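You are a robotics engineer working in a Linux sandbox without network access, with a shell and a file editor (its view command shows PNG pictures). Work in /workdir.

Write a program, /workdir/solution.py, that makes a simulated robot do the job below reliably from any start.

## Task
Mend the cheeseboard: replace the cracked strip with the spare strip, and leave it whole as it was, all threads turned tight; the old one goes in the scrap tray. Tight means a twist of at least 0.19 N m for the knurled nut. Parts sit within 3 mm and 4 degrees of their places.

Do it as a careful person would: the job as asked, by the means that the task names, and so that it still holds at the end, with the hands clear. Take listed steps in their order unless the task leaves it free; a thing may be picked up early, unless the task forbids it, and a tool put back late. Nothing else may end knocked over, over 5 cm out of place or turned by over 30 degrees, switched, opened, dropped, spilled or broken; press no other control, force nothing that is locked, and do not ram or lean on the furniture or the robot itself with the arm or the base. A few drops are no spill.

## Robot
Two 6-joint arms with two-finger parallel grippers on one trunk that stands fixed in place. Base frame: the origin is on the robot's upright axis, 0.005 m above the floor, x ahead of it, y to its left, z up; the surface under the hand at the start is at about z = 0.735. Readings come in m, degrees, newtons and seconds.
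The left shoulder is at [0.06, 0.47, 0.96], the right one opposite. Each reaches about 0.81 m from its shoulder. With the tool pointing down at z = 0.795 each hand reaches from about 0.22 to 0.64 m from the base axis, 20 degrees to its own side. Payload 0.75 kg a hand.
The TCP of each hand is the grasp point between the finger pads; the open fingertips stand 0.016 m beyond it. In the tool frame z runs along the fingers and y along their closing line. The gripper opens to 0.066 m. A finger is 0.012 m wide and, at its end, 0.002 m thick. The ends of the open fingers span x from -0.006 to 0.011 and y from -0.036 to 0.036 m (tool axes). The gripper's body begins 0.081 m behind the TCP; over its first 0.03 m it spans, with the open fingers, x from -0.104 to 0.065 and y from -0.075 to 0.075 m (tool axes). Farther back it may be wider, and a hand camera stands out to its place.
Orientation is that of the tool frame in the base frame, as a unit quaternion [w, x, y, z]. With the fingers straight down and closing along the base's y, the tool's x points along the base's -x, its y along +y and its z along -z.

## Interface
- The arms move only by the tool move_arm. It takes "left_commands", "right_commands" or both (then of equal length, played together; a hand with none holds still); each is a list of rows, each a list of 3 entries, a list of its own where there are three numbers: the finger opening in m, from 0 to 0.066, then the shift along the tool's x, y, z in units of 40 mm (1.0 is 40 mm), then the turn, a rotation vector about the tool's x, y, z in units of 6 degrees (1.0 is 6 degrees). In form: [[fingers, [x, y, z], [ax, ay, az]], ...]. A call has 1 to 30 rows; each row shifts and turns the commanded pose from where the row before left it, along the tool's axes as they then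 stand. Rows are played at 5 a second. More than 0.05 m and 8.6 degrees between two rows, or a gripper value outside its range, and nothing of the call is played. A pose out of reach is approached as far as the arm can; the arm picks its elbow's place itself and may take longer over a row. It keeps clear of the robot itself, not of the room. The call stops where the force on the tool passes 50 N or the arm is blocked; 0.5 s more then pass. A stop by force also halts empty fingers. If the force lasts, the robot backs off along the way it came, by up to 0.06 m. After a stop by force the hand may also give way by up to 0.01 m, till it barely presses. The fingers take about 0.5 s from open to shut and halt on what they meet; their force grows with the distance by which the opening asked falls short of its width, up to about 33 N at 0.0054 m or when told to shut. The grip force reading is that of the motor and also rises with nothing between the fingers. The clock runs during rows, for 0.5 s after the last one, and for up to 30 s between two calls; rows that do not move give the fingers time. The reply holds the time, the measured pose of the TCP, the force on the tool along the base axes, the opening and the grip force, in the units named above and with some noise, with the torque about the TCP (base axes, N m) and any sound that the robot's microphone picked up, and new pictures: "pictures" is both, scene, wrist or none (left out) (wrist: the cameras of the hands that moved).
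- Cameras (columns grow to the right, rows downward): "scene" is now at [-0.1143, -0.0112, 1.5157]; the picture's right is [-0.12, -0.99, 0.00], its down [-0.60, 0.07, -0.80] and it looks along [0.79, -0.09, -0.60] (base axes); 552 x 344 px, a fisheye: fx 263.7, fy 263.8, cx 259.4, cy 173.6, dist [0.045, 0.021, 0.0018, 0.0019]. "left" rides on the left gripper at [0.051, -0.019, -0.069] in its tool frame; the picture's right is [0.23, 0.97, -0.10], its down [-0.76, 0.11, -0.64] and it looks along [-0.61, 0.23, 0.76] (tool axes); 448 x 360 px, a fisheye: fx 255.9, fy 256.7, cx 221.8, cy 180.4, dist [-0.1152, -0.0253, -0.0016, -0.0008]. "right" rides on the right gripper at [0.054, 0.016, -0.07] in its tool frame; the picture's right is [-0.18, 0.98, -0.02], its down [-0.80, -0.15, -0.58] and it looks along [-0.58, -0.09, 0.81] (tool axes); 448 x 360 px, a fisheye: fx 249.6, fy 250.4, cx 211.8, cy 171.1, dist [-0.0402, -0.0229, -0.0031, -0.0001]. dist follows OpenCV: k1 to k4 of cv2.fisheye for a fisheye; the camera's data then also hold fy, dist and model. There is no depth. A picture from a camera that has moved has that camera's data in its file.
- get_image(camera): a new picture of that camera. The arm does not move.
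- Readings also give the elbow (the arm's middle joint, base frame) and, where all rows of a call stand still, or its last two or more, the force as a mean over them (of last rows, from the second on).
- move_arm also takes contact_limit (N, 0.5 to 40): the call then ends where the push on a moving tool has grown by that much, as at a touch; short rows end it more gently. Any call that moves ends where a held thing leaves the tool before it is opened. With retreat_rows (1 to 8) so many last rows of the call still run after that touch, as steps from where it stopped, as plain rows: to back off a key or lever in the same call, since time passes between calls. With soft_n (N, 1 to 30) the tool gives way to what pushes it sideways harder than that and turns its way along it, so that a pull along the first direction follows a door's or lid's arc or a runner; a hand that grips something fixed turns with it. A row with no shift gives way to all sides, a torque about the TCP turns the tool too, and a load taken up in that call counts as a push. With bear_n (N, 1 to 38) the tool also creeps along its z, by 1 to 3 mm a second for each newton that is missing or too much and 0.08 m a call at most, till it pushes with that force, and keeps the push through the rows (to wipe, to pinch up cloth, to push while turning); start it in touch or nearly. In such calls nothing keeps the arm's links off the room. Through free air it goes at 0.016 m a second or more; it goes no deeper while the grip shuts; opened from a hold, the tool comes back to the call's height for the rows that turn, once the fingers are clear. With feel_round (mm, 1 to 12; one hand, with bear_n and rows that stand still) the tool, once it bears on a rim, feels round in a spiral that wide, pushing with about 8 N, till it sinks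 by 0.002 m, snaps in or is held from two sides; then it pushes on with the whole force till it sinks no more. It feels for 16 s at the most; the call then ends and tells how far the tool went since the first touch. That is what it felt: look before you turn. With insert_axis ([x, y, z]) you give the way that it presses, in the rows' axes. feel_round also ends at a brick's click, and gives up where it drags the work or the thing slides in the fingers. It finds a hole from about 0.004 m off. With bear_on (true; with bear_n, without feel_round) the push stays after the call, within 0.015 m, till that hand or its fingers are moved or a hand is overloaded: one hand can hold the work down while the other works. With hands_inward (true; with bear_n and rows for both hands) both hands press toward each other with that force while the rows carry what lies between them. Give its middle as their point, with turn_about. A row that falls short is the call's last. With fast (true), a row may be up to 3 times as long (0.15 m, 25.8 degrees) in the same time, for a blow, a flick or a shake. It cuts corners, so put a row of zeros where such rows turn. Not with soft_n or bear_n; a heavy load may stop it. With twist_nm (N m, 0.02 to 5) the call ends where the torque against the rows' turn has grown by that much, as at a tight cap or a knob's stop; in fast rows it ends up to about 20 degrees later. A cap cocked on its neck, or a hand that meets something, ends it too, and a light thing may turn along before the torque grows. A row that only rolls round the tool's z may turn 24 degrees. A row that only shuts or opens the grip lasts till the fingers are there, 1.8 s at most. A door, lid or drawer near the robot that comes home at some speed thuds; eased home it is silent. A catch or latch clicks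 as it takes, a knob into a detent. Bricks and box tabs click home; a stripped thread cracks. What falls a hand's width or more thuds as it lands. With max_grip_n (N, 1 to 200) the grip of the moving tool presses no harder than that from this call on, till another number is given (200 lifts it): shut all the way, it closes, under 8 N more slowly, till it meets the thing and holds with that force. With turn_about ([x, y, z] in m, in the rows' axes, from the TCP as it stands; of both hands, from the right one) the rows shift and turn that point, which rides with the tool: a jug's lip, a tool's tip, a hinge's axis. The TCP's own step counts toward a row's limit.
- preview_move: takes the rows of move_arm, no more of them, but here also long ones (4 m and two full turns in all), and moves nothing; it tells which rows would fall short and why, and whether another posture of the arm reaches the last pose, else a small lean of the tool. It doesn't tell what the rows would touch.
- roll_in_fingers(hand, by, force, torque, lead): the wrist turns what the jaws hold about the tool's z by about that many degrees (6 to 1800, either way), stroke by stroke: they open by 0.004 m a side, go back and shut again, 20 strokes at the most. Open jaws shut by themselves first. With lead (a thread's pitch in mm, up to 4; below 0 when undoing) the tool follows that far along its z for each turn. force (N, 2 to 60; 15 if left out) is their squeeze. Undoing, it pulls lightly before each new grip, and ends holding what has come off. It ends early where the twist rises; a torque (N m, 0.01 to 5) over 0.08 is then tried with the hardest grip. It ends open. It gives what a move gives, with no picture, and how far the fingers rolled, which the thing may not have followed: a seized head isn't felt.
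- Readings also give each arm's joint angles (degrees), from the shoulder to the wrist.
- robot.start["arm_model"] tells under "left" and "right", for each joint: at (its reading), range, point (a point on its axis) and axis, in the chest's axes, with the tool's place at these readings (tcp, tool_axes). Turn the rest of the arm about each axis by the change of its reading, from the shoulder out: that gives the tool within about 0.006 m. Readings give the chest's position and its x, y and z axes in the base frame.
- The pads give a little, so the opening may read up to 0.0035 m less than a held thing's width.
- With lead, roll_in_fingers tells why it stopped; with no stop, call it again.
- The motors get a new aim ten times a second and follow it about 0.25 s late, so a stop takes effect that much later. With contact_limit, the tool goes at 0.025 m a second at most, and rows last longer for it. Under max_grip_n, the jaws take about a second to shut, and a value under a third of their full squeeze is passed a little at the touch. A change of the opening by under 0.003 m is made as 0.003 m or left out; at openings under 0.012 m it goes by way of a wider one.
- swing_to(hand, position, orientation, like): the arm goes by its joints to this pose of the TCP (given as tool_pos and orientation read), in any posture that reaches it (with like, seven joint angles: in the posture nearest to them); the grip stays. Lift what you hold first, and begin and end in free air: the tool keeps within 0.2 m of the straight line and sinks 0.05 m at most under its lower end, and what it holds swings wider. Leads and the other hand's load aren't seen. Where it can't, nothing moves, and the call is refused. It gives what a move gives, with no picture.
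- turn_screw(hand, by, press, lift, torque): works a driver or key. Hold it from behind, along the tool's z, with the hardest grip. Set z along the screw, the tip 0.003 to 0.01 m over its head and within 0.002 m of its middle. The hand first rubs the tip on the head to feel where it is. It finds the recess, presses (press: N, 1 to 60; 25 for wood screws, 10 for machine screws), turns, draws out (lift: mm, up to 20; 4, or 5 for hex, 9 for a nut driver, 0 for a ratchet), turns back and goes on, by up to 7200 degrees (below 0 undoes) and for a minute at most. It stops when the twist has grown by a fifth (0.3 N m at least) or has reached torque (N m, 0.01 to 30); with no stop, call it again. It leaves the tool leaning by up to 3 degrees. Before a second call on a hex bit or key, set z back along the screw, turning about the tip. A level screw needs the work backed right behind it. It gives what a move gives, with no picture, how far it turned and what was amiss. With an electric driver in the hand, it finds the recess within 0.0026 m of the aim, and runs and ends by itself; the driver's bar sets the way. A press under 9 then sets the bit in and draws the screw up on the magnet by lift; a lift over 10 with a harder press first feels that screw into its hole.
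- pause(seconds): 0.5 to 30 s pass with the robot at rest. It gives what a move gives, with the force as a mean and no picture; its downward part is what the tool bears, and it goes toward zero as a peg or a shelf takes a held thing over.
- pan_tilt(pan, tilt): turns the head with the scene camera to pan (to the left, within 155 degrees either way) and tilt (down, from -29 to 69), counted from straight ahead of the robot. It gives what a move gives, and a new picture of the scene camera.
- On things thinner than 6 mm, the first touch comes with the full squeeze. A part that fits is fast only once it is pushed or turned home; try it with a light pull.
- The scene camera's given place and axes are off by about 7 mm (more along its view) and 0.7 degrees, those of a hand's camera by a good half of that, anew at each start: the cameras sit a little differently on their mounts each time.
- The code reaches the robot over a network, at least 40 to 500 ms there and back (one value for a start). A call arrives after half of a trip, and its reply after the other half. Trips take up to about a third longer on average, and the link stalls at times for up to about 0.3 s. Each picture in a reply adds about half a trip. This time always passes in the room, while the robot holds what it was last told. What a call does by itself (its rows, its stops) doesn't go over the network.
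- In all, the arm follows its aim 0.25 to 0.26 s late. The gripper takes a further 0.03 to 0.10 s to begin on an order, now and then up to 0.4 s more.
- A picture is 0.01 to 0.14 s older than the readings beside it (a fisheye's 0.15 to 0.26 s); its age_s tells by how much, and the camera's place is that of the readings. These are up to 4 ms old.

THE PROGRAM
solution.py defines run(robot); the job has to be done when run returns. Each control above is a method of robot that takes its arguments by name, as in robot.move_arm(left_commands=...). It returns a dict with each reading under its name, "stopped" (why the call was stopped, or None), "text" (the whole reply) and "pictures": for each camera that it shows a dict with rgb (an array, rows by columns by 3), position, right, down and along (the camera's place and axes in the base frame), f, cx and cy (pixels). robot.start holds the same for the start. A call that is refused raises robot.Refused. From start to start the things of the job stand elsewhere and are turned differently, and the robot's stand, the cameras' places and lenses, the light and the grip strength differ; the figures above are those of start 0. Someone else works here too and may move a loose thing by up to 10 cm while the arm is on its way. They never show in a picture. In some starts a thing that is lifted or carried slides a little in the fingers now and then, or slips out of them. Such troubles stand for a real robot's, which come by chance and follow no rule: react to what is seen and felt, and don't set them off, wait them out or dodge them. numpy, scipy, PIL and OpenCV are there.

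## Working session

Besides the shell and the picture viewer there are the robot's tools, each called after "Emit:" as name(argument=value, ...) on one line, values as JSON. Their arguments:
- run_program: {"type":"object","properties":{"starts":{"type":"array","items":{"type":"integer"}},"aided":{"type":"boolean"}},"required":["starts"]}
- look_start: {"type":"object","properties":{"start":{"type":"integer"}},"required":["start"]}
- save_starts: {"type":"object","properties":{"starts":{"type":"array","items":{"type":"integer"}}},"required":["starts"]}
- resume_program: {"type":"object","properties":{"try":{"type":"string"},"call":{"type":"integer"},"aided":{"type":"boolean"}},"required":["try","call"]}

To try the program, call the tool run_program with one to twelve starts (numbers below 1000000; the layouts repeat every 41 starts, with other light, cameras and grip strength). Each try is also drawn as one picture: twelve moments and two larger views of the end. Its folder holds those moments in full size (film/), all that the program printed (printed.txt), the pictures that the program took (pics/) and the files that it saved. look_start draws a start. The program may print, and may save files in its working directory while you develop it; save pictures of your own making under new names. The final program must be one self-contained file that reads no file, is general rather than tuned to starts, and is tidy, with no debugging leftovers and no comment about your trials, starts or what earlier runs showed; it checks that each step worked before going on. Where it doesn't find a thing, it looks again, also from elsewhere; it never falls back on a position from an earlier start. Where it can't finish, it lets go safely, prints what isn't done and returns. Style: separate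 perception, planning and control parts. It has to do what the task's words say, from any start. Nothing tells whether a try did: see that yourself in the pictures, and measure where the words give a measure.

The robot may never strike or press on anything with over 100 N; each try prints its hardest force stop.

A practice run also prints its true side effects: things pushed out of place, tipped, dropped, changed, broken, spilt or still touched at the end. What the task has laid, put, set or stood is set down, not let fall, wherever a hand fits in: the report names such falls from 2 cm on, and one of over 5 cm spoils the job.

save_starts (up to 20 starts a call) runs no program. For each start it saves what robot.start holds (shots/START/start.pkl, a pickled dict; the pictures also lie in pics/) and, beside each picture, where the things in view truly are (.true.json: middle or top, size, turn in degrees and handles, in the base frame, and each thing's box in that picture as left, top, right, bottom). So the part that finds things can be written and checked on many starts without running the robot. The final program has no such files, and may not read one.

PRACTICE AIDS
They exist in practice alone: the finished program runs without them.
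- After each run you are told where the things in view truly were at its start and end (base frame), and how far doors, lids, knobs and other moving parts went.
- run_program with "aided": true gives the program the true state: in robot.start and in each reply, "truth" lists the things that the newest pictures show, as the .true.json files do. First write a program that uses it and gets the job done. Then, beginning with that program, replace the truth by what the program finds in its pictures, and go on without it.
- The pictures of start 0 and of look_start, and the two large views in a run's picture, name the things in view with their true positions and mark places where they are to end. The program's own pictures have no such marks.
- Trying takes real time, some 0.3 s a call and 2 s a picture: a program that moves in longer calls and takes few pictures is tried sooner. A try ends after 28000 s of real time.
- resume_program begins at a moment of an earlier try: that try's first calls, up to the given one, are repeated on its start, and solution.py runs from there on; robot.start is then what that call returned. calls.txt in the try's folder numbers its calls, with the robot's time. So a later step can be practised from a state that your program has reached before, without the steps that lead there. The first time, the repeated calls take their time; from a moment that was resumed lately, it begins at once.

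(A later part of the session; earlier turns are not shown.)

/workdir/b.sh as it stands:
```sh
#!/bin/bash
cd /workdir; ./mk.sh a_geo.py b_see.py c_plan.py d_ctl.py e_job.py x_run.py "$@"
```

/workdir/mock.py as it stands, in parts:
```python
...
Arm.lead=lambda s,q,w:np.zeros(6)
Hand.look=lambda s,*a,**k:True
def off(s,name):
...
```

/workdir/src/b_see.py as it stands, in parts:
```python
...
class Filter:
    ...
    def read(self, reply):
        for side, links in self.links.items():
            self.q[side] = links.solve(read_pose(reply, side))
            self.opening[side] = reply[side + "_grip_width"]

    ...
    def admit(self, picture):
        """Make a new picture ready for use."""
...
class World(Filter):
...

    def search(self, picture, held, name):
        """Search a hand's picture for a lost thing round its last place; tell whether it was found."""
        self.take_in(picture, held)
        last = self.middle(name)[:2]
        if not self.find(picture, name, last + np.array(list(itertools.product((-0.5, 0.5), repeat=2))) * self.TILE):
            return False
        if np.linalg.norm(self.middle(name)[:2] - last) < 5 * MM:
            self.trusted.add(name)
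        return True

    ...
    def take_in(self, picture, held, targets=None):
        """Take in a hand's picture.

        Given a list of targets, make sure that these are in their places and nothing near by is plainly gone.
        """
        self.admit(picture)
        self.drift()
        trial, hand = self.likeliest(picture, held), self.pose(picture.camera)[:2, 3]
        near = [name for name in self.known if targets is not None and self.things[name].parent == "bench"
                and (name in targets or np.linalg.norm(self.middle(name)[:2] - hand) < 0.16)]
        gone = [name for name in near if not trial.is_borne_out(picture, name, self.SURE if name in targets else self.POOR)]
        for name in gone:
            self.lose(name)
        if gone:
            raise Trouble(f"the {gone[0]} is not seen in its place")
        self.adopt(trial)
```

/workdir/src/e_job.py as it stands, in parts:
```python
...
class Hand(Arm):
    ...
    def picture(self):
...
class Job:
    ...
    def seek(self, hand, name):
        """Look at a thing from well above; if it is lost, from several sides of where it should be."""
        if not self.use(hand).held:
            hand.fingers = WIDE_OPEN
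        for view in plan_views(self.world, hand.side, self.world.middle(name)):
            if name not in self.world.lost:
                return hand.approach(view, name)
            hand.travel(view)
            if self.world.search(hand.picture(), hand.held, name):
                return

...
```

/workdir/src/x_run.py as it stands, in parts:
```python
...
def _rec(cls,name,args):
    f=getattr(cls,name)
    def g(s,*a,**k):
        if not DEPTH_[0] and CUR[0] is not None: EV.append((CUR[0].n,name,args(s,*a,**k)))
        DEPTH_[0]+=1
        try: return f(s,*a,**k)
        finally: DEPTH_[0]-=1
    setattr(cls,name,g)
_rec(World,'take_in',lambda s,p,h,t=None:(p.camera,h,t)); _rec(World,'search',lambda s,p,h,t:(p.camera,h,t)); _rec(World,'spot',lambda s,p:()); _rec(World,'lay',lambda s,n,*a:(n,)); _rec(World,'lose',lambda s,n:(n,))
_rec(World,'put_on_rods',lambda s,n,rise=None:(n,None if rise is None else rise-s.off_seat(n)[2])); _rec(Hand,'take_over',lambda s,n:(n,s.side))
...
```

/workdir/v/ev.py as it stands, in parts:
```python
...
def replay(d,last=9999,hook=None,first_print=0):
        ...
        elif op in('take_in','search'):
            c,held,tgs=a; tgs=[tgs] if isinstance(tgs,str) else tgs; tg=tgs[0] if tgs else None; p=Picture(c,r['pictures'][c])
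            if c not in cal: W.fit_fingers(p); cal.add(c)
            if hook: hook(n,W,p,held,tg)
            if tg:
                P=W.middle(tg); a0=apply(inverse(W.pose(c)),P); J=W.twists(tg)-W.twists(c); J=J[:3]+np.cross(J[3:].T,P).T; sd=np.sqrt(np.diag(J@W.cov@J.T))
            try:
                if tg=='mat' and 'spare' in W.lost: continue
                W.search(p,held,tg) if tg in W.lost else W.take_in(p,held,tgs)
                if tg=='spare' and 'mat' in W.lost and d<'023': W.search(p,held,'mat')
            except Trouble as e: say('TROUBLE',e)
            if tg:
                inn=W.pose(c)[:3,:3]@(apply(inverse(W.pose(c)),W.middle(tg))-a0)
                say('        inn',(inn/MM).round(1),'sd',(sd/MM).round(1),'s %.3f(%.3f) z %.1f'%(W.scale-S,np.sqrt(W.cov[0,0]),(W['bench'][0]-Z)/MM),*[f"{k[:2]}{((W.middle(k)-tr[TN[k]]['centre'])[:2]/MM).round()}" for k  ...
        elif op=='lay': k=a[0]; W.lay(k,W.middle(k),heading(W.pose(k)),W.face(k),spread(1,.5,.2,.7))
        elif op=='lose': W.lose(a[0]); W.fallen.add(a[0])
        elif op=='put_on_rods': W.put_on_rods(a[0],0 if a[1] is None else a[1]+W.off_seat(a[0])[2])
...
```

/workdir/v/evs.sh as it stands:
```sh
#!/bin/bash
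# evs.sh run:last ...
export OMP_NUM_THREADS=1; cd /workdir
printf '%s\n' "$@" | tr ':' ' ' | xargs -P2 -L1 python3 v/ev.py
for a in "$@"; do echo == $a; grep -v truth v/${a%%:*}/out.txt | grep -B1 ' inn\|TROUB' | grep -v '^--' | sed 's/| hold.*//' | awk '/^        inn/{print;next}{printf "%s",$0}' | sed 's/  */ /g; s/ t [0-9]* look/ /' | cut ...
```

View /workdir/v/a.png

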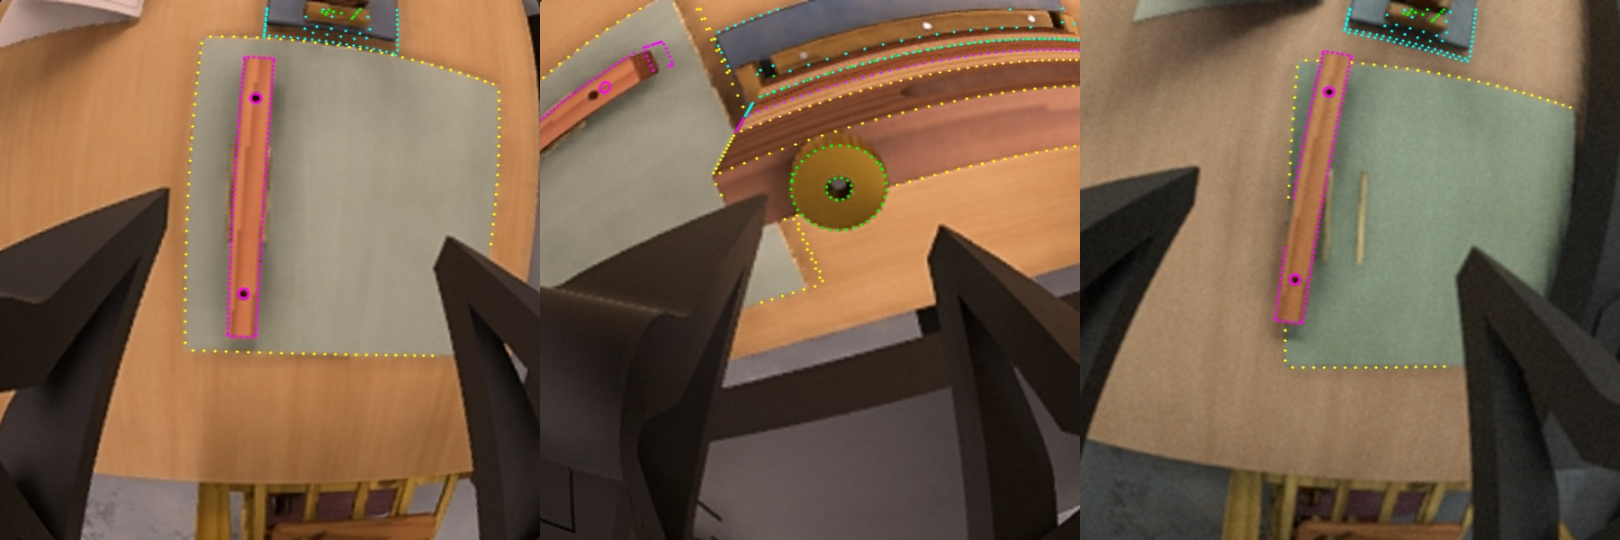

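```bash
cd /workdir && python3 - <<'E'
def sub(f,a,b):
    s=open(f).read(); assert s.count(a)==1,(f,a,s.count(a)); open(f,'w').write(s.replace(a,b))
B='src/b_see.py'; D='src/d_ctl.py'; J='src/e_job.py'
sub(B,'''        self.take_in(picture, held)
        last =''','''        self.admit(picture)
        last =''')
sub(B,"def search(self, picture, held, name)","def search(self, picture, name)")
sub(J,"hand.picture(), hand.held, name","hand.picture(), name")
sub('src/x_run.py',"_rec(World,'search',lambda s,p,h,t:(p.camera,h,t))","_rec(World,'search',lambda s,p,t:(p.camera,None,t))")
s=open('v/ev.py').read().replace("W.search(p,held,","W.search(p,"); open('v/ev.py','w').write(s)
E
v/evs.sh 022_start9:25 022_start4:25 022_start5:25 022_start76:25 | grep -v 'find right tray\|find left cradle'
```

```text
== 022_start9:25
 find left mat True moved [-118.73 -8.51 0.92] yaw -81 face 0 support 0.58 scale 1.008 inn [ 7.4 -15.7 9. ] sd [15.4 15.6 7.8] s -0.010(0.020) z -1.9 tr[-5. 5.] cr[ 
17 r 0.3s ['cradle'] tray:0.82 cradle:0.74 inn [-1.6 3.7 9.2] sd [8.2 7.2 8.5] s -0.013(0.007) z -1.2 tr[-0. 1.] cr[ 0. -1.] ma[-0. -0.] [ 0.5 0.3 -0.9 -1.6 0.9 -2.2
20 l 0.2s ['cradle'] tray:0.69 cradle:0.66 spare:0.59 mat:0.44 inn [-0.3 -0.2 -0.3] sd [1.8 1.7 3. ] s -0.010(0.005) z -2.0 tr[-0. 2.] cr[-0. -0.] ma[-1. 1.] [ 0.1 0
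22 l 0.2s ['cradle'] tray:0.78 cradle:0.71 mat:0.53 inn [-0.4 -0. -0.1] sd [1.2 1.2 2.2] s -0.010(0.005) z -1.4 tr[-0. 2.] cr[-1. -0.] ma[-2. 1.] [ 0. 0.5 -0.2 0.4 0
25 l 0.3s ['cradle'] tray:0.57 cradle:0.76 spare:0.64 mat:0.50 inn [ 0.6 0.7 -0.9] sd [1.4 1.1 1.8] s -0.009(0.004) z -2.0 tr[0. 2.] cr[-0. 0.] ma[-2. 2.] [-0. 0.5 -
== 022_start4:25
 find left mat True moved [-90.87 10.3 0.04] yaw -90 face 0 support 0.73 scale 1.015 inn [ 1.1 10.5 7.7] sd [15.4 15.7 7.9] s -0.017(0.020) z 4.0 tr[2. 5.] cr[4. 2.]
15 r 0.3s ['cradle'] tray:0.83 cradle:0.64 spare:0.65 mat:0.59 inn [-5.5 4.9 -1. ] sd [7.8 7.5 8.5] s -0.006(0.005) z -0.6 tr[-2. -1.] cr[-1. -2.] ma[-0. -5.] [ 0.8 
18 l 0.2s ['cradle'] tray:0.66 cradle:0.74 spare:0.66 mat:0.58 inn [-0.2 0.9 0.2] sd [1.7 1.5 2.3] s -0.007(0.005) z -0.0 tr[-2. -0.] cr[-1. -2.] ma[-0. -5.] [-0.8 0
20 l 0.2s ['cradle'] tray:0.72 cradle:0.75 mat:0.47 inn [ 0.1 1. -0.9] sd [1.2 1.2 2.2] s -0.006(0.004) z -0.1 tr[-1. -1.] cr[-1. -2.] ma[ 1. -4.] [-0.8 0. -0.2 1. -
23 l 0.2s ['cradle'] tray:0.55 cradle:0.76 spare:0.65 mat:0.64 inn [ 0.4 0.4 -0.8] sd [1.4 1.1 1.8] s -0.004(0.004) z -1.0 tr[-1. -1.] cr[-0. -2.] ma[ 1. -4.] [-0.8 
== 022_start5:25
 find left mat True moved [-92.81 3.77 0.12] yaw -93 face 0 support 0.58 scale 0.988 inn [-4.5 -2.3 8.7] sd [15.5 15.7 7.9] s -0.026(0.019) z 5.7 tr[-4. 2.] cr[ 1. -
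15 r 0.4s ['cradle'] tray:0.77 cradle:0.79 inn [-4.8 3.5 -3.1] sd [8.2 7.2 8.4] s -0.010(0.008) z 1.0 tr[ 0. -1.] cr[-1. -2.] ma[-0. -3.] [ 0.7 0.1 -0.7 -2. 0.8 -0.9
18 l 0.2s ['cradle'] tray:0.56 cradle:0.68 spare:0.58 mat:0.59 inn [-0.2 0.6 -1.6] sd [1.7 1.6 3. ] s -0.006(0.004) z -0.4 tr[-0. -1.] cr[-0. -1.] ma[-1. -3.] [ 1.9 
20 l 0.2s ['cradle'] tray:0.70 cradle:0.70 spare:0.59 mat:0.60 inn [ 0.3 0.1 -0.3] sd [1.1 1.1 1.8] s -0.006(0.004) z -0.6 tr[-0. -1.] cr[ 0. -1.] ma[-0. -3.] [ 1.9 
22 l 0.2s ['cradle'] tray:0.38 cradle:0.74 mat:0.49 inn [-0.6 0.5 -0.6] sd [1.1 1.2 2. ] s -0.005(0.004) z -0.5 tr[-0. -1.] cr[ 0. -1.] ma[-1. -3.] [ 1.9 0.1 -0.3 -4
25 l 0.4s ['cradle'] tray:0.68 cradle:0.71 spare:0.63 mat:0.63 inn [-0.1 -0.3 -0.7] sd [1.4 1.1 1.6] s -0.005(0.004) z -0.8 tr[ 0. -1.] cr[ 0. -1.] ma[-1. -2.] [ 1.8
== 022_start76:25
 find left mat True moved [-90.96 -11.16 -0.4 ] yaw -90 face 0 support 0.62 scale 1.041 inn [ 3.6 -10.5 8.3] sd [15.5 15.7 7.9] s -0.027(0.020) z 6.6 tr[-1. -4.] cr[
15 r 0.4s ['cradle'] tray:0.83 cradle:0.73 inn [ 4.4 -6.6 -2.9] sd [7.7 7.2 8.2] s -0.012(0.007) z 1.3 tr[2. 2.] cr[ 2. -1.] ma[ 2. -0.] [ 0.5 -0.4 -0.1 -0.4 -1.3 0.
18 l 0.2s ['cradle'] cradle:0.72 spare:0.64 mat:0.48 inn [-0. -0.1 -0. ] sd [1.7 1.7 2.7] s -0.011(0.005) z 1.3 tr[2. 3.] cr[ 1. -0.] ma[1. 1.] [ 1.3 0.1 0.1 -2.6 -0
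20 l 0.2s ['cradle'] tray:0.77 cradle:0.76 mat:0.46 inn [-0.7 0.3 -1.2] sd [1.2 1.2 2.2] s -0.010(0.005) z 0.6 tr[3. 3.] cr[ 1. -0.] ma[0. 1.] [ 1.2 -0.1 0.2 -2.5 -0
23 l 0.4s ['cradle'] cradle:0.73 spare:0.74 mat:0.67 inn [ 0.8 0.4 -0.7] sd [1.4 1.1 1.9] s -0.008(0.005) z -0.4 tr[4. 3.] cr[1. 0.] ma[1. 1.] [ 1.1 -0.1 0.2 -2.4 -0
```

```bash
cd /workdir && ./b.sh; sed -i 's/Hand.look=lambda s,\*a,\*\*k:True/Hand.look=lambda s,*a,**k:None/' mock.py; OMP_NUM_THREADS=1 python3 mock.py 0 9
```

```text
0 ok 777 297 17s 4 4 4 4 t16 [-47. -92.] ne(0.49,0.48)25 fa(0.44,0.48)25 ha(0.50,0.35)17 ma(0.44,0.33)19 cr(0.39,0.07)25 sp(0.55,0.37)8 [0,330] [-40,108]
9 ok 696 267 16s 4 4 4 4 t12 [-53. -95.] ne(0.31,0.51)61 fa(0.25,0.51)17 ha(0.34,0.38)18 ma(0.27,0.34)18 cr(0.26,0.04)23 [0,330] [-8,174]
```

Emit:
run_program(starts=[9,76,41,63,68,78,60,77,51,52,54,56], aided=true)

```text
start 9: the program ran to its end; ended at 590 s after 212 calls; force stops 0; side effects: none; picture: runs/023_start9/film.png
truly, at the start (base frame, m): rod strip middle [0.372, 0.09, 0.854], turned -88.0 degrees; padauk board strip middle [0.372, 0.09, 0.795], turned -88.0 degrees; maple board strip middle [0.372, 0.09, 0.815], turned -88.0 degrees; spare strip middle [0.425, 0.386, 0.772], turned -88.0 degrees; maple board strip middle [0.372, 0.09, 0.882], turned -88.0 degrees; handle strip middle [0.372, 0.09, 0.918], turned -88.0 degrees; knurled nut middle [0.37, 0.166, 0.948], turned -88.0 degrees; knurled nut middle [0.375, 0.013, 0.948], turned -88.0 degrees; cracked strip middle [0.372, 0.09, 0.849], turned -88.0 degrees; scrap tray top [0.35, -0.23, 0.747], turned -90.0 degrees; board cradle middle [0.372, 0.09, 0.76], turned -88.0 degrees; repair parts board middle [0.299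, 0.395, 0.751], turned -82.0 degrees; scrap tray middle [0.35, -0.23, 0.763], turned -90.0 degrees; leaflet middle [0.582, 0.011, 0.876], turned -81.0 degrees
truly, at the end (base frame, m): rod strip middle [0.372, 0.09, 0.854], turned -88.0 degrees; padauk board strip middle [0.373, 0.09, 0.795], turned -88.0 degrees; maple board strip middle [0.373, 0.09, 0.815], turned -88.0 degrees; spare strip middle [0.425, 0.386, 0.772], turned -88.0 degrees; maple board strip middle [0.273, 0.352, 0.765], turned -81.0 degrees; handle strip middle [0.338, 0.376, 0.774], turned -82.0 degrees; knurled nut middle [0.308, 0.512, 0.76], turned 100.0 degrees; knurled nut middle [0.247, 0.502, 0.76], turned 51.0 degrees; cracked strip middle [0.372, 0.09, 0.849], turned -88.0 degrees; scrap tray top [0.35, -0.23, 0.747], turned -90.0 degrees; board cradle middle [0.372, 0.09, 0.76], turned -88.0 degrees; leaflet middle [0.582, 0.011, 0.876], turned -81.0 degrees; scrap tray middle [0.35, -0.23, 0.763], turned -90.0 degrees; repair parts board middle [0.3, 0.395, 0.751], turned -82.0 degrees
Trying again, as the cracked slipped out.
Trying again, as there is no room for the cracked.
Trying again, as there is no room for the cracked.
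Trying again, as there is no room for the cracked.
Trying again, as there is no room for the cracked.
step 5 <run_path>.Trouble: there is no room for the cracked

start 76: the program ran to its end; ended at 870 s after 368 calls; force stops 0; side effects: none; picture: runs/023_start76/film.png
truly, at the start (base frame, m): rod strip middle [0.344, 0.127, 0.851], turned -88.0 degrees; padauk board strip middle [0.344, 0.127, 0.789], turned -88.0 degrees; maple board strip middle [0.344, 0.127, 0.81], turned -88.0 degrees; spare strip middle [0.4, 0.424, 0.765], turned -88.0 degrees; maple board strip middle [0.344, 0.127, 0.88], turned -88.0 degrees; handle strip middle [0.344, 0.127, 0.918], turned -88.0 degrees; knurled nut middle [0.341, 0.207, 0.949], turned -88.0 degrees; knurled nut middle [0.346, 0.047, 0.949], turned -88.0 degrees; cracked strip middle [0.344, 0.127, 0.845], turned -88.0 degrees; scrap tray top [0.392, -0.185, 0.738], turned -69.0 degrees; board cradle middle [0.344, 0.127, 0.752], turned -88.0 degrees; leaflet middle [0.602, 0.22, 0.867], turned -96.0 degrees; repair parts board middle [0.304, 0.421, 0.742], turned -88.0 degrees; scrap tray middle [0.392, -0.185, 0.755], turned -69.0 degrees
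truly, at the end (base frame, m): rod strip middle [0.343, 0.127, 0.851], turned -88.0 degrees; padauk board strip middle [0.343, 0.127, 0.789], turned -88.0 degrees; maple board strip middle [0.344, 0.127, 0.81], turned -88.0 degrees; spare strip middle [0.343, 0.127, 0.845], turned -88.0 degrees; maple board strip middle [0.344, 0.127, 0.881], turned -88.0 degrees; handle strip middle [0.237, 0.403, 0.767], turned -88.0 degrees; knurled nut middle [0.329, 0.546, 0.752], turned 17.0 degrees; knurled nut middle [0.28, 0.543, 0.752], turned -55.0 degrees; cracked strip middle [0.393, -0.181, 0.76], turned -69.0 degrees; scrap tray top [0.392, -0.185, 0.738], turned -69.0 degrees; finishing pyramid middle [0.363, 0.808, 0.894], turned 37.0 degrees; finishing pyramid middle [0.353, 0.936, 0.894], turned 67.0 degrees; finishing pyramid middle [0.38, 0.968, 0.894], turned 142.0 degrees; scrap tray middle [0.392, -0.185, 0.755], turned -69.0 degrees
Trying again, as the cradle is not seen in its place.
Trying again, as the fingers did not shut on the handle.
Trying again, as the fingers did not shut on the handle.
Trying again, as the fingers did not shut on the handle.
Trying again, as the left arm cannot follow a path.
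step 8 <run_path>.Trouble: the left hand has no clear way

start 41: the program ran to its end; ended at 763 s after 332 calls; force stops 0; side effects: the hand isn't clear of striped foot; picture: runs/023_start41/film.png
truly, at the start (base frame, m): rod strip middle [0.503, 0.077, 0.838], turned -89.0 degrees; padauk board strip middle [0.503, 0.077, 0.783], turned -89.0 degrees; maple board strip middle [0.503, 0.077, 0.802], turned -89.0 degrees; spare strip middle [0.554, 0.373, 0.763], turned -89.0 degrees; maple board strip middle [0.503, 0.077, 0.864], turned -89.0 degrees; handle strip middle [0.503, 0.077, 0.897], turned -89.0 degrees; knurled nut middle [0.502, 0.148, 0.925], turned -89.0 degrees; knurled nut middle [0.504, 0.006, 0.925], turned -89.0 degrees; cracked strip middle [0.503, 0.077, 0.833], turned -89.0 degrees; scrap tray top [0.37, -0.196, 0.739], turned -96.0 degrees; scrap tray middle [0.37, -0.196, 0.754], turned -96.0 degrees; board cradle middle [0.503, 0.077, 0.751], turned -89.0 degrees; repair parts board middle [0.469, 0.372, 0.742], turned -89.0 degrees
truly, at the end (base frame, m): rod strip middle [0.503, 0.077, 0.838], turned -89.0 degrees; padauk board strip middle [0.504, 0.076, 0.783], turned -89.0 degrees; maple board strip middle [0.504, 0.076, 0.802], turned -89.0 degrees; spare strip middle [0.554, 0.373, 0.763], turned -89.0 degrees; maple board strip middle [0.504, 0.076, 0.864], turned -89.0 degrees; handle strip middle [0.504, 0.076, 0.897], turned -89.0 degrees; cracked strip middle [0.504, 0.076, 0.833], turned -89.0 degrees; scrap tray top [0.37, -0.196, 0.739], turned -96.0 degrees; board cradle middle [0.503, 0.077, 0.751], turned -89.0 degrees; leaflet middle [0.725, -0.001, 0.868], turned -78.0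 degrees; scrap tray middle [0.37, -0.196, 0.754], turned -96.0 degrees; repair parts board middle [0.469, 0.372, 0.742], turned -89.0 degrees
Trying again, as the fingers did not shut on the far nut.
Trying again, as the cradle is not seen in its place.
Trying again, as the fingers did not shut on the far nut.
Trying again, as the fingers did not shut on the far nut.
Trying again, as the fingers did not shut on the far nut.
step 2 <run_path>.Trouble: the fingers did not shut on the far nut

start 63: the program ran to its end; ended at 1205 s after 506 calls; force stops 0; side effects: none; picture: runs/023_start63/film.png
truly, at the start (base frame, m): rod strip middle [0.368, 0.077, 0.851], turned -95.0 degrees; padauk board strip middle [0.368, 0.077, 0.794], turned -95.0 degrees; maple board strip middle [0.368, 0.077, 0.813], turned -95.0 degrees; spare strip middle [0.45, 0.366, 0.773], turned -95.0 degrees; maple board strip middle [0.368, 0.077, 0.877], turned -95.0 degrees; handle strip middle [0.368, 0.077, 0.911], turned -95.0 degrees; knurled nut middle [0.374, 0.149, 0.94], turned -95.0 degrees; knurled nut middle [0.362, 0.004, 0.94], turned -95.0 degrees; cracked strip middle [0.368, 0.077, 0.845], turned -95.0 degrees; scrap tray top [0.338, -0.224, 0.748], turned -85.0 degrees; board cradle middle [0.368, 0.077, 0.761], turned -95.0 degrees; repair parts board middle [0.363, 0.373, 0.752], turned -95.0 degrees; scrap tray middle [0.338, -0.224, 0.764], turned -85.0 degrees; leaflet middle [0.623, -0.018, 0.877], turned -83.0 degrees
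truly, at the end (base frame, m): rod strip middle [0.368, 0.077, 0.851], turned -95.0 degrees; padauk board strip middle [0.368, 0.077, 0.794], turned -95.0 degrees; maple board strip middle [0.368, 0.077, 0.813], turned -95.0 degrees; spare strip middle [0.368, 0.076, 0.845], turned -95.0 degrees; maple board strip middle [0.368, 0.076, 0.877], turned -95.0 degrees; handle strip middle [0.368, 0.077, 0.911], turned -95.0 degrees; knurled nut middle [0.374, 0.149, 0.94], turned -31.0 degrees; knurled nut middle [0.362, 0.004, 0.94], turned 107.0 degrees; cracked strip middle [0.337, -0.218, 0.768], turned -85.0 degrees; scrap tray top [0.338, -0.224, 0.748], turned -85.0 degrees; scrap tray middle [0.338, -0.224, 0.764], turned -85.0 degrees; repair parts board middle [0.364, 0.373, 0.752], turned -95.0 degrees; board cradle middle [0.368, 0.077, 0.761], turned -95.0 degrees
The near nut is tight, at 0.42 N m.
The far nut is tight, at 0.41 N m.
end 506

start 68: the program ran to its end; ended at 1259 s after 464 calls; force stops 0; side effects: none; picture: runs/023_start68/film.png
truly, at the start (base frame, m): rod strip middle [0.407, 0.207, 0.855], turned -85.0 degrees; padauk board strip middle [0.407, 0.207, 0.796], turned -85.0 degrees; maple board strip middle [0.407, 0.207, 0.817], turned -85.0 degrees; spare strip middle [0.444, 0.506, 0.774], turned -85.0 degrees; maple board strip middle [0.407, 0.207, 0.883], turned -85.0 degrees; handle strip middle [0.407, 0.207, 0.918], turned -85.0 degrees; knurled nut middle [0.401, 0.282, 0.948], turned -85.0 degrees; knurled nut middle [0.413, 0.132, 0.948], turned -85.0 degrees; cracked strip middle [0.407, 0.207, 0.85], turned -85.0 degrees; scrap tray top [0.45, -0.091, 0.749], turned -88.0 degrees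; scrap tray middle [0.45, -0.091, 0.765], turned -88.0 degrees; board cradle middle [0.407, 0.207, 0.762], turned -85.0 degrees; repair parts board middle [0.354, 0.499, 0.753], turned -85.0 degrees; leaflet middle [0.67, 0.256, 0.878], turned -80.0 degrees
truly, at the end (base frame, m): rod strip middle [0.407, 0.207, 0.855], turned -86.0 degrees; padauk board strip middle [0.407, 0.208, 0.796], turned -86.0 degrees; maple board strip middle [0.407, 0.208, 0.817], turned -86.0 degrees; spare strip middle [0.408, 0.207, 0.85], turned -86.0 degrees; maple board strip middle [0.407, 0.207, 0.883], turned -86.0 degrees; handle strip middle [0.407, 0.207, 0.918], turned -86.0 degrees; knurled nut middle [0.401, 0.283, 0.948], turned 1.0 degrees; knurled nut middle [0.413, 0.132, 0.948], turned -122.0 degrees; cracked strip middle [0.449, -0.087, 0.769], turned -87.0 degrees; scrap tray top [0.45, -0.091, 0.749], turned -88.0 degrees; board cradle middle [0.407, 0.207, 0.762], turned -85.0 degrees; repair parts board middle [0.354, 0.498, 0.753], turned -85.0 degrees; scrap tray middle [0.45, -0.091, 0.765], turned -88.0 degrees
The near nut is tight, at 0.37 N m.
The far nut is tight, at 0.38 N m.
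end 464

start 78: the program ran to its end; ended at 476 s after 175 calls; force stops 0; side effects: striped nut2 is still touched; picture: runs/023_start78/film.png
truly, at the start (base frame, m): rod strip middle [0.44, 0.058, 0.85], turned -85.0 degrees; padauk board strip middle [0.44, 0.058, 0.795], turned -85.0 degrees; maple board strip middle [0.44, 0.058, 0.814], turned -85.0 degrees; spare strip middle [0.466, 0.357, 0.774], turned -85.0 degrees; maple board strip middle [0.44, 0.058, 0.876], turned -85.0 degrees; handle strip middle [0.44, 0.058, 0.908], turned -85.0 degrees; knurled nut middle [0.433, 0.128, 0.936], turned -85.0 degrees; knurled nut middle [0.446, -0.012, 0.936], turned -85.0 degrees; cracked strip middle [0.44, 0.058, 0.845], turned -85.0 degrees; scrap tray top [0.375, -0.268, 0.751], turned -94.0 degrees; scrap tray middle [0.375, -0.268, 0.766], turned -94.0 degrees; board cradle middle [0.44, 0.058, 0.763], turned -85.0 degrees; repair parts board middle [0.419, 0.363, 0.754], turned -99.0 degrees
truly, at the end (base frame, m): rod strip middle [0.44, 0.057, 0.85], turned -85.0 degrees; padauk board strip middle [0.44, 0.057, 0.795], turned -85.0 degrees; maple board strip middle [0.44, 0.057, 0.814], turned -85.0 degrees; spare strip middle [0.466, 0.357, 0.774], turned -85.0 degrees; maple board strip middle [0.44, 0.057, 0.876], turned -84.0 degrees; handle strip middle [0.44, 0.057, 0.909], turned -85.0 degrees; knurled nut middle [0.408, 0.473, 0.763], turned 110.0 degrees; knurled nut middle [0.444, -0.015, 0.963], turned -85.0 degrees; cracked strip middle [0.44, 0.057, 0.845], turned -84.0 degrees; scrap tray top [0.375, -0.268, 0.751], turned -94.0 degrees; board cradle middle [0.44, 0.058, 0.763], turned -85.0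 degrees; scrap tray middle [0.375, -0.268, 0.766], turned -94.0 degrees; leaflet middle [0.722, 0.17, 0.88], turned -75.0 degrees; repair parts board middle [0.419, 0.363, 0.754], turned -99.0 degrees
Trying again, as the left hand has no clear way.
Trying again, as the left hand has no clear way.
Trying again, as the left hand has no clear way.
Trying again, as the left hand has no clear way.
Trying again, as the left hand has no clear way.
step 2 <run_path>.Trouble: the left hand has no clear way

start 60: the program ran to its end; ended at 1410 s after 569 calls; force stops 0; side effects: none; picture: runs/023_start60/film.png
truly, at the start (base frame, m): rod strip middle [0.424, 0.059, 0.856], turned -88.0 degrees; padauk board strip middle [0.424, 0.059, 0.799], turned -88.0 degrees; maple board strip middle [0.424, 0.059, 0.818], turned -88.0 degrees; spare strip middle [0.471, 0.356, 0.778], turned -88.0 degrees; maple board strip middle [0.424, 0.059, 0.883], turned -88.0 degrees; handle strip middle [0.424, 0.059, 0.917], turned -88.0 degrees; knurled nut middle [0.422, 0.132, 0.946], turned -88.0 degrees; knurled nut middle [0.427, -0.014, 0.946], turned -88.0 degrees; cracked strip middle [0.424, 0.059, 0.851], turned -88.0 degrees; scrap tray top [0.461, -0.233, 0.753], turned -62.0 degrees; board cradle middle [0.424, 0.059, 0.766], turned -88.0 degrees; scrap tray middle [0.461, -0.233, 0.769], turned -62.0 degrees; repair parts board middle [0.42, 0.344, 0.757], turned -85.0 degrees
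truly, at the end (base frame, m): rod strip middle [0.423, 0.06, 0.856], turned -89.0 degrees; padauk board strip middle [0.424, 0.061, 0.799], turned -89.0 degrees; maple board strip middle [0.424, 0.061, 0.818], turned -89.0 degrees; spare strip middle [0.423, 0.061, 0.851], turned -89.0 degrees; maple board strip middle [0.423, 0.061, 0.883], turned -88.0 degrees; handle strip middle [0.423, 0.06, 0.917], turned -88.0 degrees; knurled nut middle [0.421, 0.134, 0.945], turned 114.0 degrees; knurled nut middle [0.425, -0.013, 0.945], turned -16.0 degrees; cracked strip middle [0.462, -0.231, 0.773], turned -62.0 degrees; scrap tray top [0.461, -0.233, 0.753], turned -62.0 degrees; repair parts board middle [0.42, 0.344, 0.757], turned -85.0 degrees; scrap tray middle [0.461, -0.233, 0.769], turned -62.0 degrees
The near nut is tight, at 0.46 N m.
The far nut is tight, at 0.40 N m.
end 569

start 77: the program ran to its end; ended at 1391 s after 616 calls; force stops 0; side effects: none; picture: runs/023_start77/film.png
truly, at the start (base frame, m): rod strip middle [0.482, 0.09, 0.841], turned -94.0 degrees; padauk board strip middle [0.482, 0.09, 0.783], turned -94.0 degrees; maple board strip middle [0.482, 0.09, 0.803], turned -94.0 degrees; spare strip middle [0.56, 0.381, 0.762], turned -94.0 degrees; maple board strip middle [0.482, 0.09, 0.869], turned -94.0 degrees; handle strip middle [0.482, 0.09, 0.904], turned -94.0 degrees; knurled nut middle [0.487, 0.165, 0.933], turned -94.0 degrees; knurled nut middle [0.478, 0.016, 0.933], turned -94.0 degrees; cracked strip middle [0.482, 0.09, 0.836], turned -94.0 degrees; scrap tray top [0.333, -0.21, 0.737], turned -100.0 degrees; scrap tray middle [0.333, -0.21, 0.753], turned -100.0 degrees; board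 cradle middle [0.482, 0.09, 0.75], turned -94.0 degrees; repair parts board middle [0.471, 0.387, 0.74], turned -94.0 degrees
truly, at the end (base frame, m): rod strip middle [0.482, 0.09, 0.841], turned -94.0 degrees; padauk board strip middle [0.483, 0.091, 0.783], turned -94.0 degrees; maple board strip middle [0.483, 0.091, 0.803], turned -94.0 degrees; spare strip middle [0.483, 0.09, 0.836], turned -94.0 degrees; maple board strip middle [0.482, 0.09, 0.869], turned -94.0 degrees; handle strip middle [0.482, 0.09, 0.903], turned -94.0 degrees; knurled nut middle [0.487, 0.165, 0.933], turned 35.0 degrees; knurled nut middle [0.478, 0.016, 0.933], turned 164.0 degrees; cracked strip middle [0.334, -0.208, 0.757], turned -100.0 degrees; scrap tray top [0.333, -0.21, 0.737], turned -100.0 degrees; scrap tray middle [0.333, -0.21, 0.753], turned -100.0 degrees; repair parts board middle [0.471, 0.387, 0.74], turned -94.0 degrees
Trying again, as the cradle is not seen in its place.
The near nut is tight, at 0.45 N m.
The far nut is tight, at 0.43 N m.
end 616

start 51: the program ran to its end; ended at 725 s after 293 calls; force stops 0; side effects: striped wide is still touched; picture: runs/023_start51/film.png
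truly, at the start (base frame, m): rod strip middle [0.391, 0.071, 0.859], turned -90.0 degrees; padauk board strip middle [0.391, 0.071, 0.797], turned -90.0 degrees; maple board strip middle [0.391, 0.071, 0.818], turned -90.0 degrees; spare strip middle [0.46, 0.366, 0.773], turned -90.0 degrees; maple board strip middle [0.391, 0.071, 0.889], turned -90.0 degrees; handle strip middle [0.391, 0.071, 0.926], turned -90.0 degrees; knurled nut middle [0.392, 0.152, 0.958], turned -90.0 degrees; knurled nut middle [0.39, -0.009, 0.958], turned -90.0 degrees; cracked strip middle [0.391, 0.071, 0.853], turned -90.0 degrees; scrap tray top [0.368, -0.273, 0.746], turned -94.0 degrees; board cradle middle [0.391, 0.071, 0.76], turned -90.0 degrees; repair parts board middle [0.363, 0.367, 0.75], turned -90.0 degrees; scrap tray middle [0.368, -0.273, 0.764], turned -94.0 degrees
truly, at the end (base frame, m): rod strip middle [0.394, 0.068, 0.859], turned -91.0 degrees; padauk board strip middle [0.394, 0.068, 0.797], turned -91.0 degrees; maple board strip middle [0.394, 0.068, 0.818], turned -91.0 degrees; spare strip middle [0.5, 0.076, 0.982], turned -89.0 degrees; maple board strip middle [0.234, 0.415, 0.766], turned -90.0 degrees; handle strip middle [0.3, 0.32, 0.775], turned -91.0 degrees; knurled nut middle [0.389, 0.488, 0.76], turned 22.0 degrees; knurled nut middle [0.325, 0.482, 0.76], turned -85.0 degrees; cracked strip middle [0.368, -0.27, 0.768], turned -95.0 degrees; scrap tray top [0.368, -0.273, 0.746], turned -94.0 degrees; leaflet middle [0.641, -0.031, 0.875], turned -99.0 degrees; board cradle middle [0.394, 0.069, 0.76], turned -91.0 degrees; scrap tray middle [0.368, -0.273, 0.764], turned -94.0 degrees; repair parts board middle [0.363, 0.368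, 0.75], turned -90.0 degrees
Trying again, as the left arm cannot follow a path.
Trying again, as the left arm cannot follow a path.
Trying again, as the left arm cannot follow a path.
Trying again, as the left arm cannot follow a path.
Trying again, as the left arm cannot follow a path.
step 6 <run_path>.Trouble: the left arm cannot follow a path

start 52: the program ran to its end; ended at 1350 s after 556 calls; force stops 0; side effects: none; picture: runs/023_start52/film.png
truly, at the start (base frame, m): rod strip middle [0.427, 0.095, 0.862], turned -88.0 degrees; padauk board strip middle [0.427, 0.095, 0.801], turned -88.0 degrees; maple board strip middle [0.427, 0.095, 0.822], turned -88.0 degrees; spare strip middle [0.478, 0.392, 0.778], turned -88.0 degrees; maple board strip middle [0.427, 0.095, 0.89], turned -88.0 degrees; handle strip middle [0.427, 0.095, 0.927], turned -88.0 degrees; knurled nut middle [0.424, 0.173, 0.958], turned -88.0 degrees; knurled nut middle [0.43, 0.017, 0.958], turned -88.0 degrees; cracked strip middle [0.427, 0.095, 0.856], turned -88.0 degrees; scrap tray top [0.353, -0.213, 0.752], turned -90.0 degrees; board cradle middle [0.427, 0.095, 0.766], turned -88.0 degrees; scrap tray middle [0.353, -0.213, 0.769], turned -90.0 degrees; repair parts board middle [0.385, 0.388, 0.756], turned -88.0 degrees
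truly, at the end (base frame, m): rod strip middle [0.427, 0.095, 0.862], turned -88.0 degrees; padauk board strip middle [0.427, 0.095, 0.801], turned -88.0 degrees; maple board strip middle [0.427, 0.095, 0.822], turned -88.0 degrees; spare strip middle [0.427, 0.095, 0.856], turned -88.0 degrees; maple board strip middle [0.427, 0.095, 0.89], turned -88.0 degrees; handle strip middle [0.427, 0.095, 0.927], turned -88.0 degrees; knurled nut middle [0.424, 0.173, 0.958], turned 65.0 degrees; knurled nut middle [0.43, 0.017, 0.958], turned 5.0 degrees; cracked strip middle [0.355, -0.208, 0.773], turned -90.0 degrees; scrap tray top [0.353, -0.213, 0.752], turned -90.0 degrees; scrap tray middle [0.353, -0.213, 0.769], turned -90.0 degrees; repair parts board middle [0.385, 0.388, 0.756], turned -88.0 degrees; board cradle middle [0.427, 0.095, 0.766], turned -88.0 degrees
Trying again, as the maple is not seen in its place.
The near nut is tight, at 0.38 N m.
The far nut is tight, at 0.40 N m.
end 556

start 54: the program ran to its end; ended at 1857 s after 747 calls; force stops 0; side effects: none; picture: runs/023_start54/film.png
truly, at the start (base frame, m): rod strip middle [0.452, 0.076, 0.854], turned -84.0 degrees; padauk board strip middle [0.452, 0.076, 0.792], turned -84.0 degrees; maple board strip middle [0.452, 0.076, 0.813], turned -84.0 degrees; spare strip middle [0.486, 0.376, 0.769], turned -84.0 degrees; maple board strip middle [0.452, 0.076, 0.884], turned -84.0 degrees; handle strip middle [0.452, 0.076, 0.922], turned -84.0 degrees; knurled nut middle [0.443, 0.156, 0.953], turned -84.0 degrees; knurled nut middle [0.461, -0.004, 0.953], turned -84.0 degrees; cracked strip middle [0.452, 0.076, 0.849], turned -84.0 degrees; scrap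 tray top [0.414, -0.232, 0.742], turned -94.0 degrees; scrap tray middle [0.414, -0.232, 0.759], turned -94.0 degrees; board cradle middle [0.452, 0.076, 0.756], turned -84.0 degrees; repair parts board middle [0.391, 0.366, 0.746], turned -84.0 degrees
truly, at the end (base frame, m): rod strip middle [0.449, 0.08, 0.854], turned -85.0 degrees; padauk board strip middle [0.45, 0.08, 0.792], turned -85.0 degrees; maple board strip middle [0.45, 0.079, 0.813], turned -85.0 degrees; spare strip middle [0.449, 0.08, 0.849], turned -85.0 degrees; maple board strip middle [0.449, 0.08, 0.884], turned 95.0 degrees; handle strip middle [0.449, 0.079, 0.921], turned -85.0 degrees; knurled nut middle [0.442, 0.16, 0.953], turned -174.0 degrees; knurled nut middle [0.456, 0.0, 0.953], turned 7.0 degrees; cracked strip middle [0.409, -0.23, 0.763], turned -94.0 degrees; scrap tray top [0.414, -0.232, 0.742], turned -94.0 degrees; scrap tray middle [0.414, -0.232, 0.759], turned -94.0 degrees; repair parts board middle [0.391, 0.366, 0.746], turned -84.0 degrees
The near nut is tight, at 0.59 N m.
The far nut is tight, at 0.48 N m.
end 747

start 56: the program ran to its end; ended at 1105 s after 453 calls; force stops 0; side effects: none; picture: runs/023_start56/film.png
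truly, at the start (base frame, m): rod strip middle [0.411, 0.137, 0.854], turned -94.0 degrees; padauk board strip middle [0.411, 0.137, 0.793], turned -94.0 degrees; maple board strip middle [0.411, 0.137, 0.814], turned -94.0 degrees; spare strip middle [0.497, 0.426, 0.77], turned -94.0 degrees; maple board strip middle [0.411, 0.137, 0.883], turned -94.0 degrees; handle strip middle [0.411, 0.137, 0.92], turned -94.0 degrees; knurled nut middle [0.417, 0.215, 0.951], turned -94.0 degrees; knurled nut middle [0.405, 0.058, 0.951], turned -94.0 degrees; cracked strip middle [0.411, 0.137, 0.849], turned -94.0 degrees; scrap tray top [0.312, -0.188, 0.743], turned -94.0 degrees; board cradle middle [0.411, 0.137, 0.757], turned -94.0 degrees; scrap tray middle [0.312, -0.188, 0.76], turned -94.0 degrees; repair parts board middle [0.402, 0.433, 0.747], turned -94.0 degrees; leaflet middle [0.691, 0.172, 0.872], turned -92.0 degrees
truly, at the end (base frame, m): rod strip middle [0.411, 0.137, 0.854], turned -94.0 degrees; padauk board strip middle [0.411, 0.137, 0.793], turned -94.0 degrees; maple board strip middle [0.411, 0.137, 0.814], turned -94.0 degrees; spare strip middle [0.411, 0.136, 0.848], turned -94.0 degrees; maple board strip middle [0.412, 0.136, 0.883], turned -94.0 degrees; handle strip middle [0.412, 0.136, 0.92], turned -94.0 degrees; knurled nut middle [0.417, 0.215, 0.951], turned 91.0 degrees; knurled nut middle [0.405, 0.058, 0.951], turned 22.0 degrees; cracked strip middle [0.312, -0.185, 0.764], turned -94.0 degrees; scrap tray top [0.312, -0.187, 0.743], turned -94.0 degrees; scrap tray middle [0.312, -0.187, 0.76], turned -94.0 degrees; repair parts board middle [0.402, 0.433, 0.747], turned -94.0 degrees; board cradle middle [0.411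, 0.137, 0.757], turned -94.0 degrees
The near nut is tight, at 0.42 N m.
The far nut is tight, at 0.46 N m.
end 453
```

```bash
cd /workdir; ls; wc -l src/*.py; cat b.sh mk.sh; ls runs | tail -30
```

```text
__pycache__
b.sh
dev.py
exp1.py
exp2.py
geomfit.py
hand.py
jt.py
kin.py
lagfit.py
lg.py
mk.sh
mock.py
mockall.sh
mont.py
pics
plate.py
plate2.py
replay.py
runs
shots
solution.py
src
src_v1
start0
strokes.py
truth.py
v
vis0.py
  132 src/a_geo.py
  822 src/b_see.py
  231 src/c_plan.py
   90 src/d_ctl.py
  530 src/e_job.py
   33 src/x_dev.py
   35 src/x_e3.py
   18 src/x_e4.py
   40 src/x_e5.py
   14 src/x_e6.py
   23 src/x_e7.py
    1 src/x_e8.py
   97 src/x_run.py
 2066 total
#!/bin/bash
cd /workdir; ./mk.sh a_geo.py b_see.py c_plan.py d_ctl.py e_job.py x_run.py "$@"
#!/bin/bash
# concatenate development modules from src/ into solution.py
cd /workdir/src; cat "$@" | grep -v -E '^from [a-z]_[a-z_0-9]* import' > /workdir/solution.py
python3 -m py_compile /workdir/solution.py
017_start4
017_start5
017_start6
017_start8
017_start9
018_start1
019_start1
019_start4
020_start1
020_start4
021_start12
021_start20
021_start35
021_start9
022_start4
022_start5
022_start76
022_start9
023_start41
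023_start51
023_start52
023_start54
023_start56
023_start60
023_start63
023_start68
023_start76
023_start77
023_start78
023_start9
```

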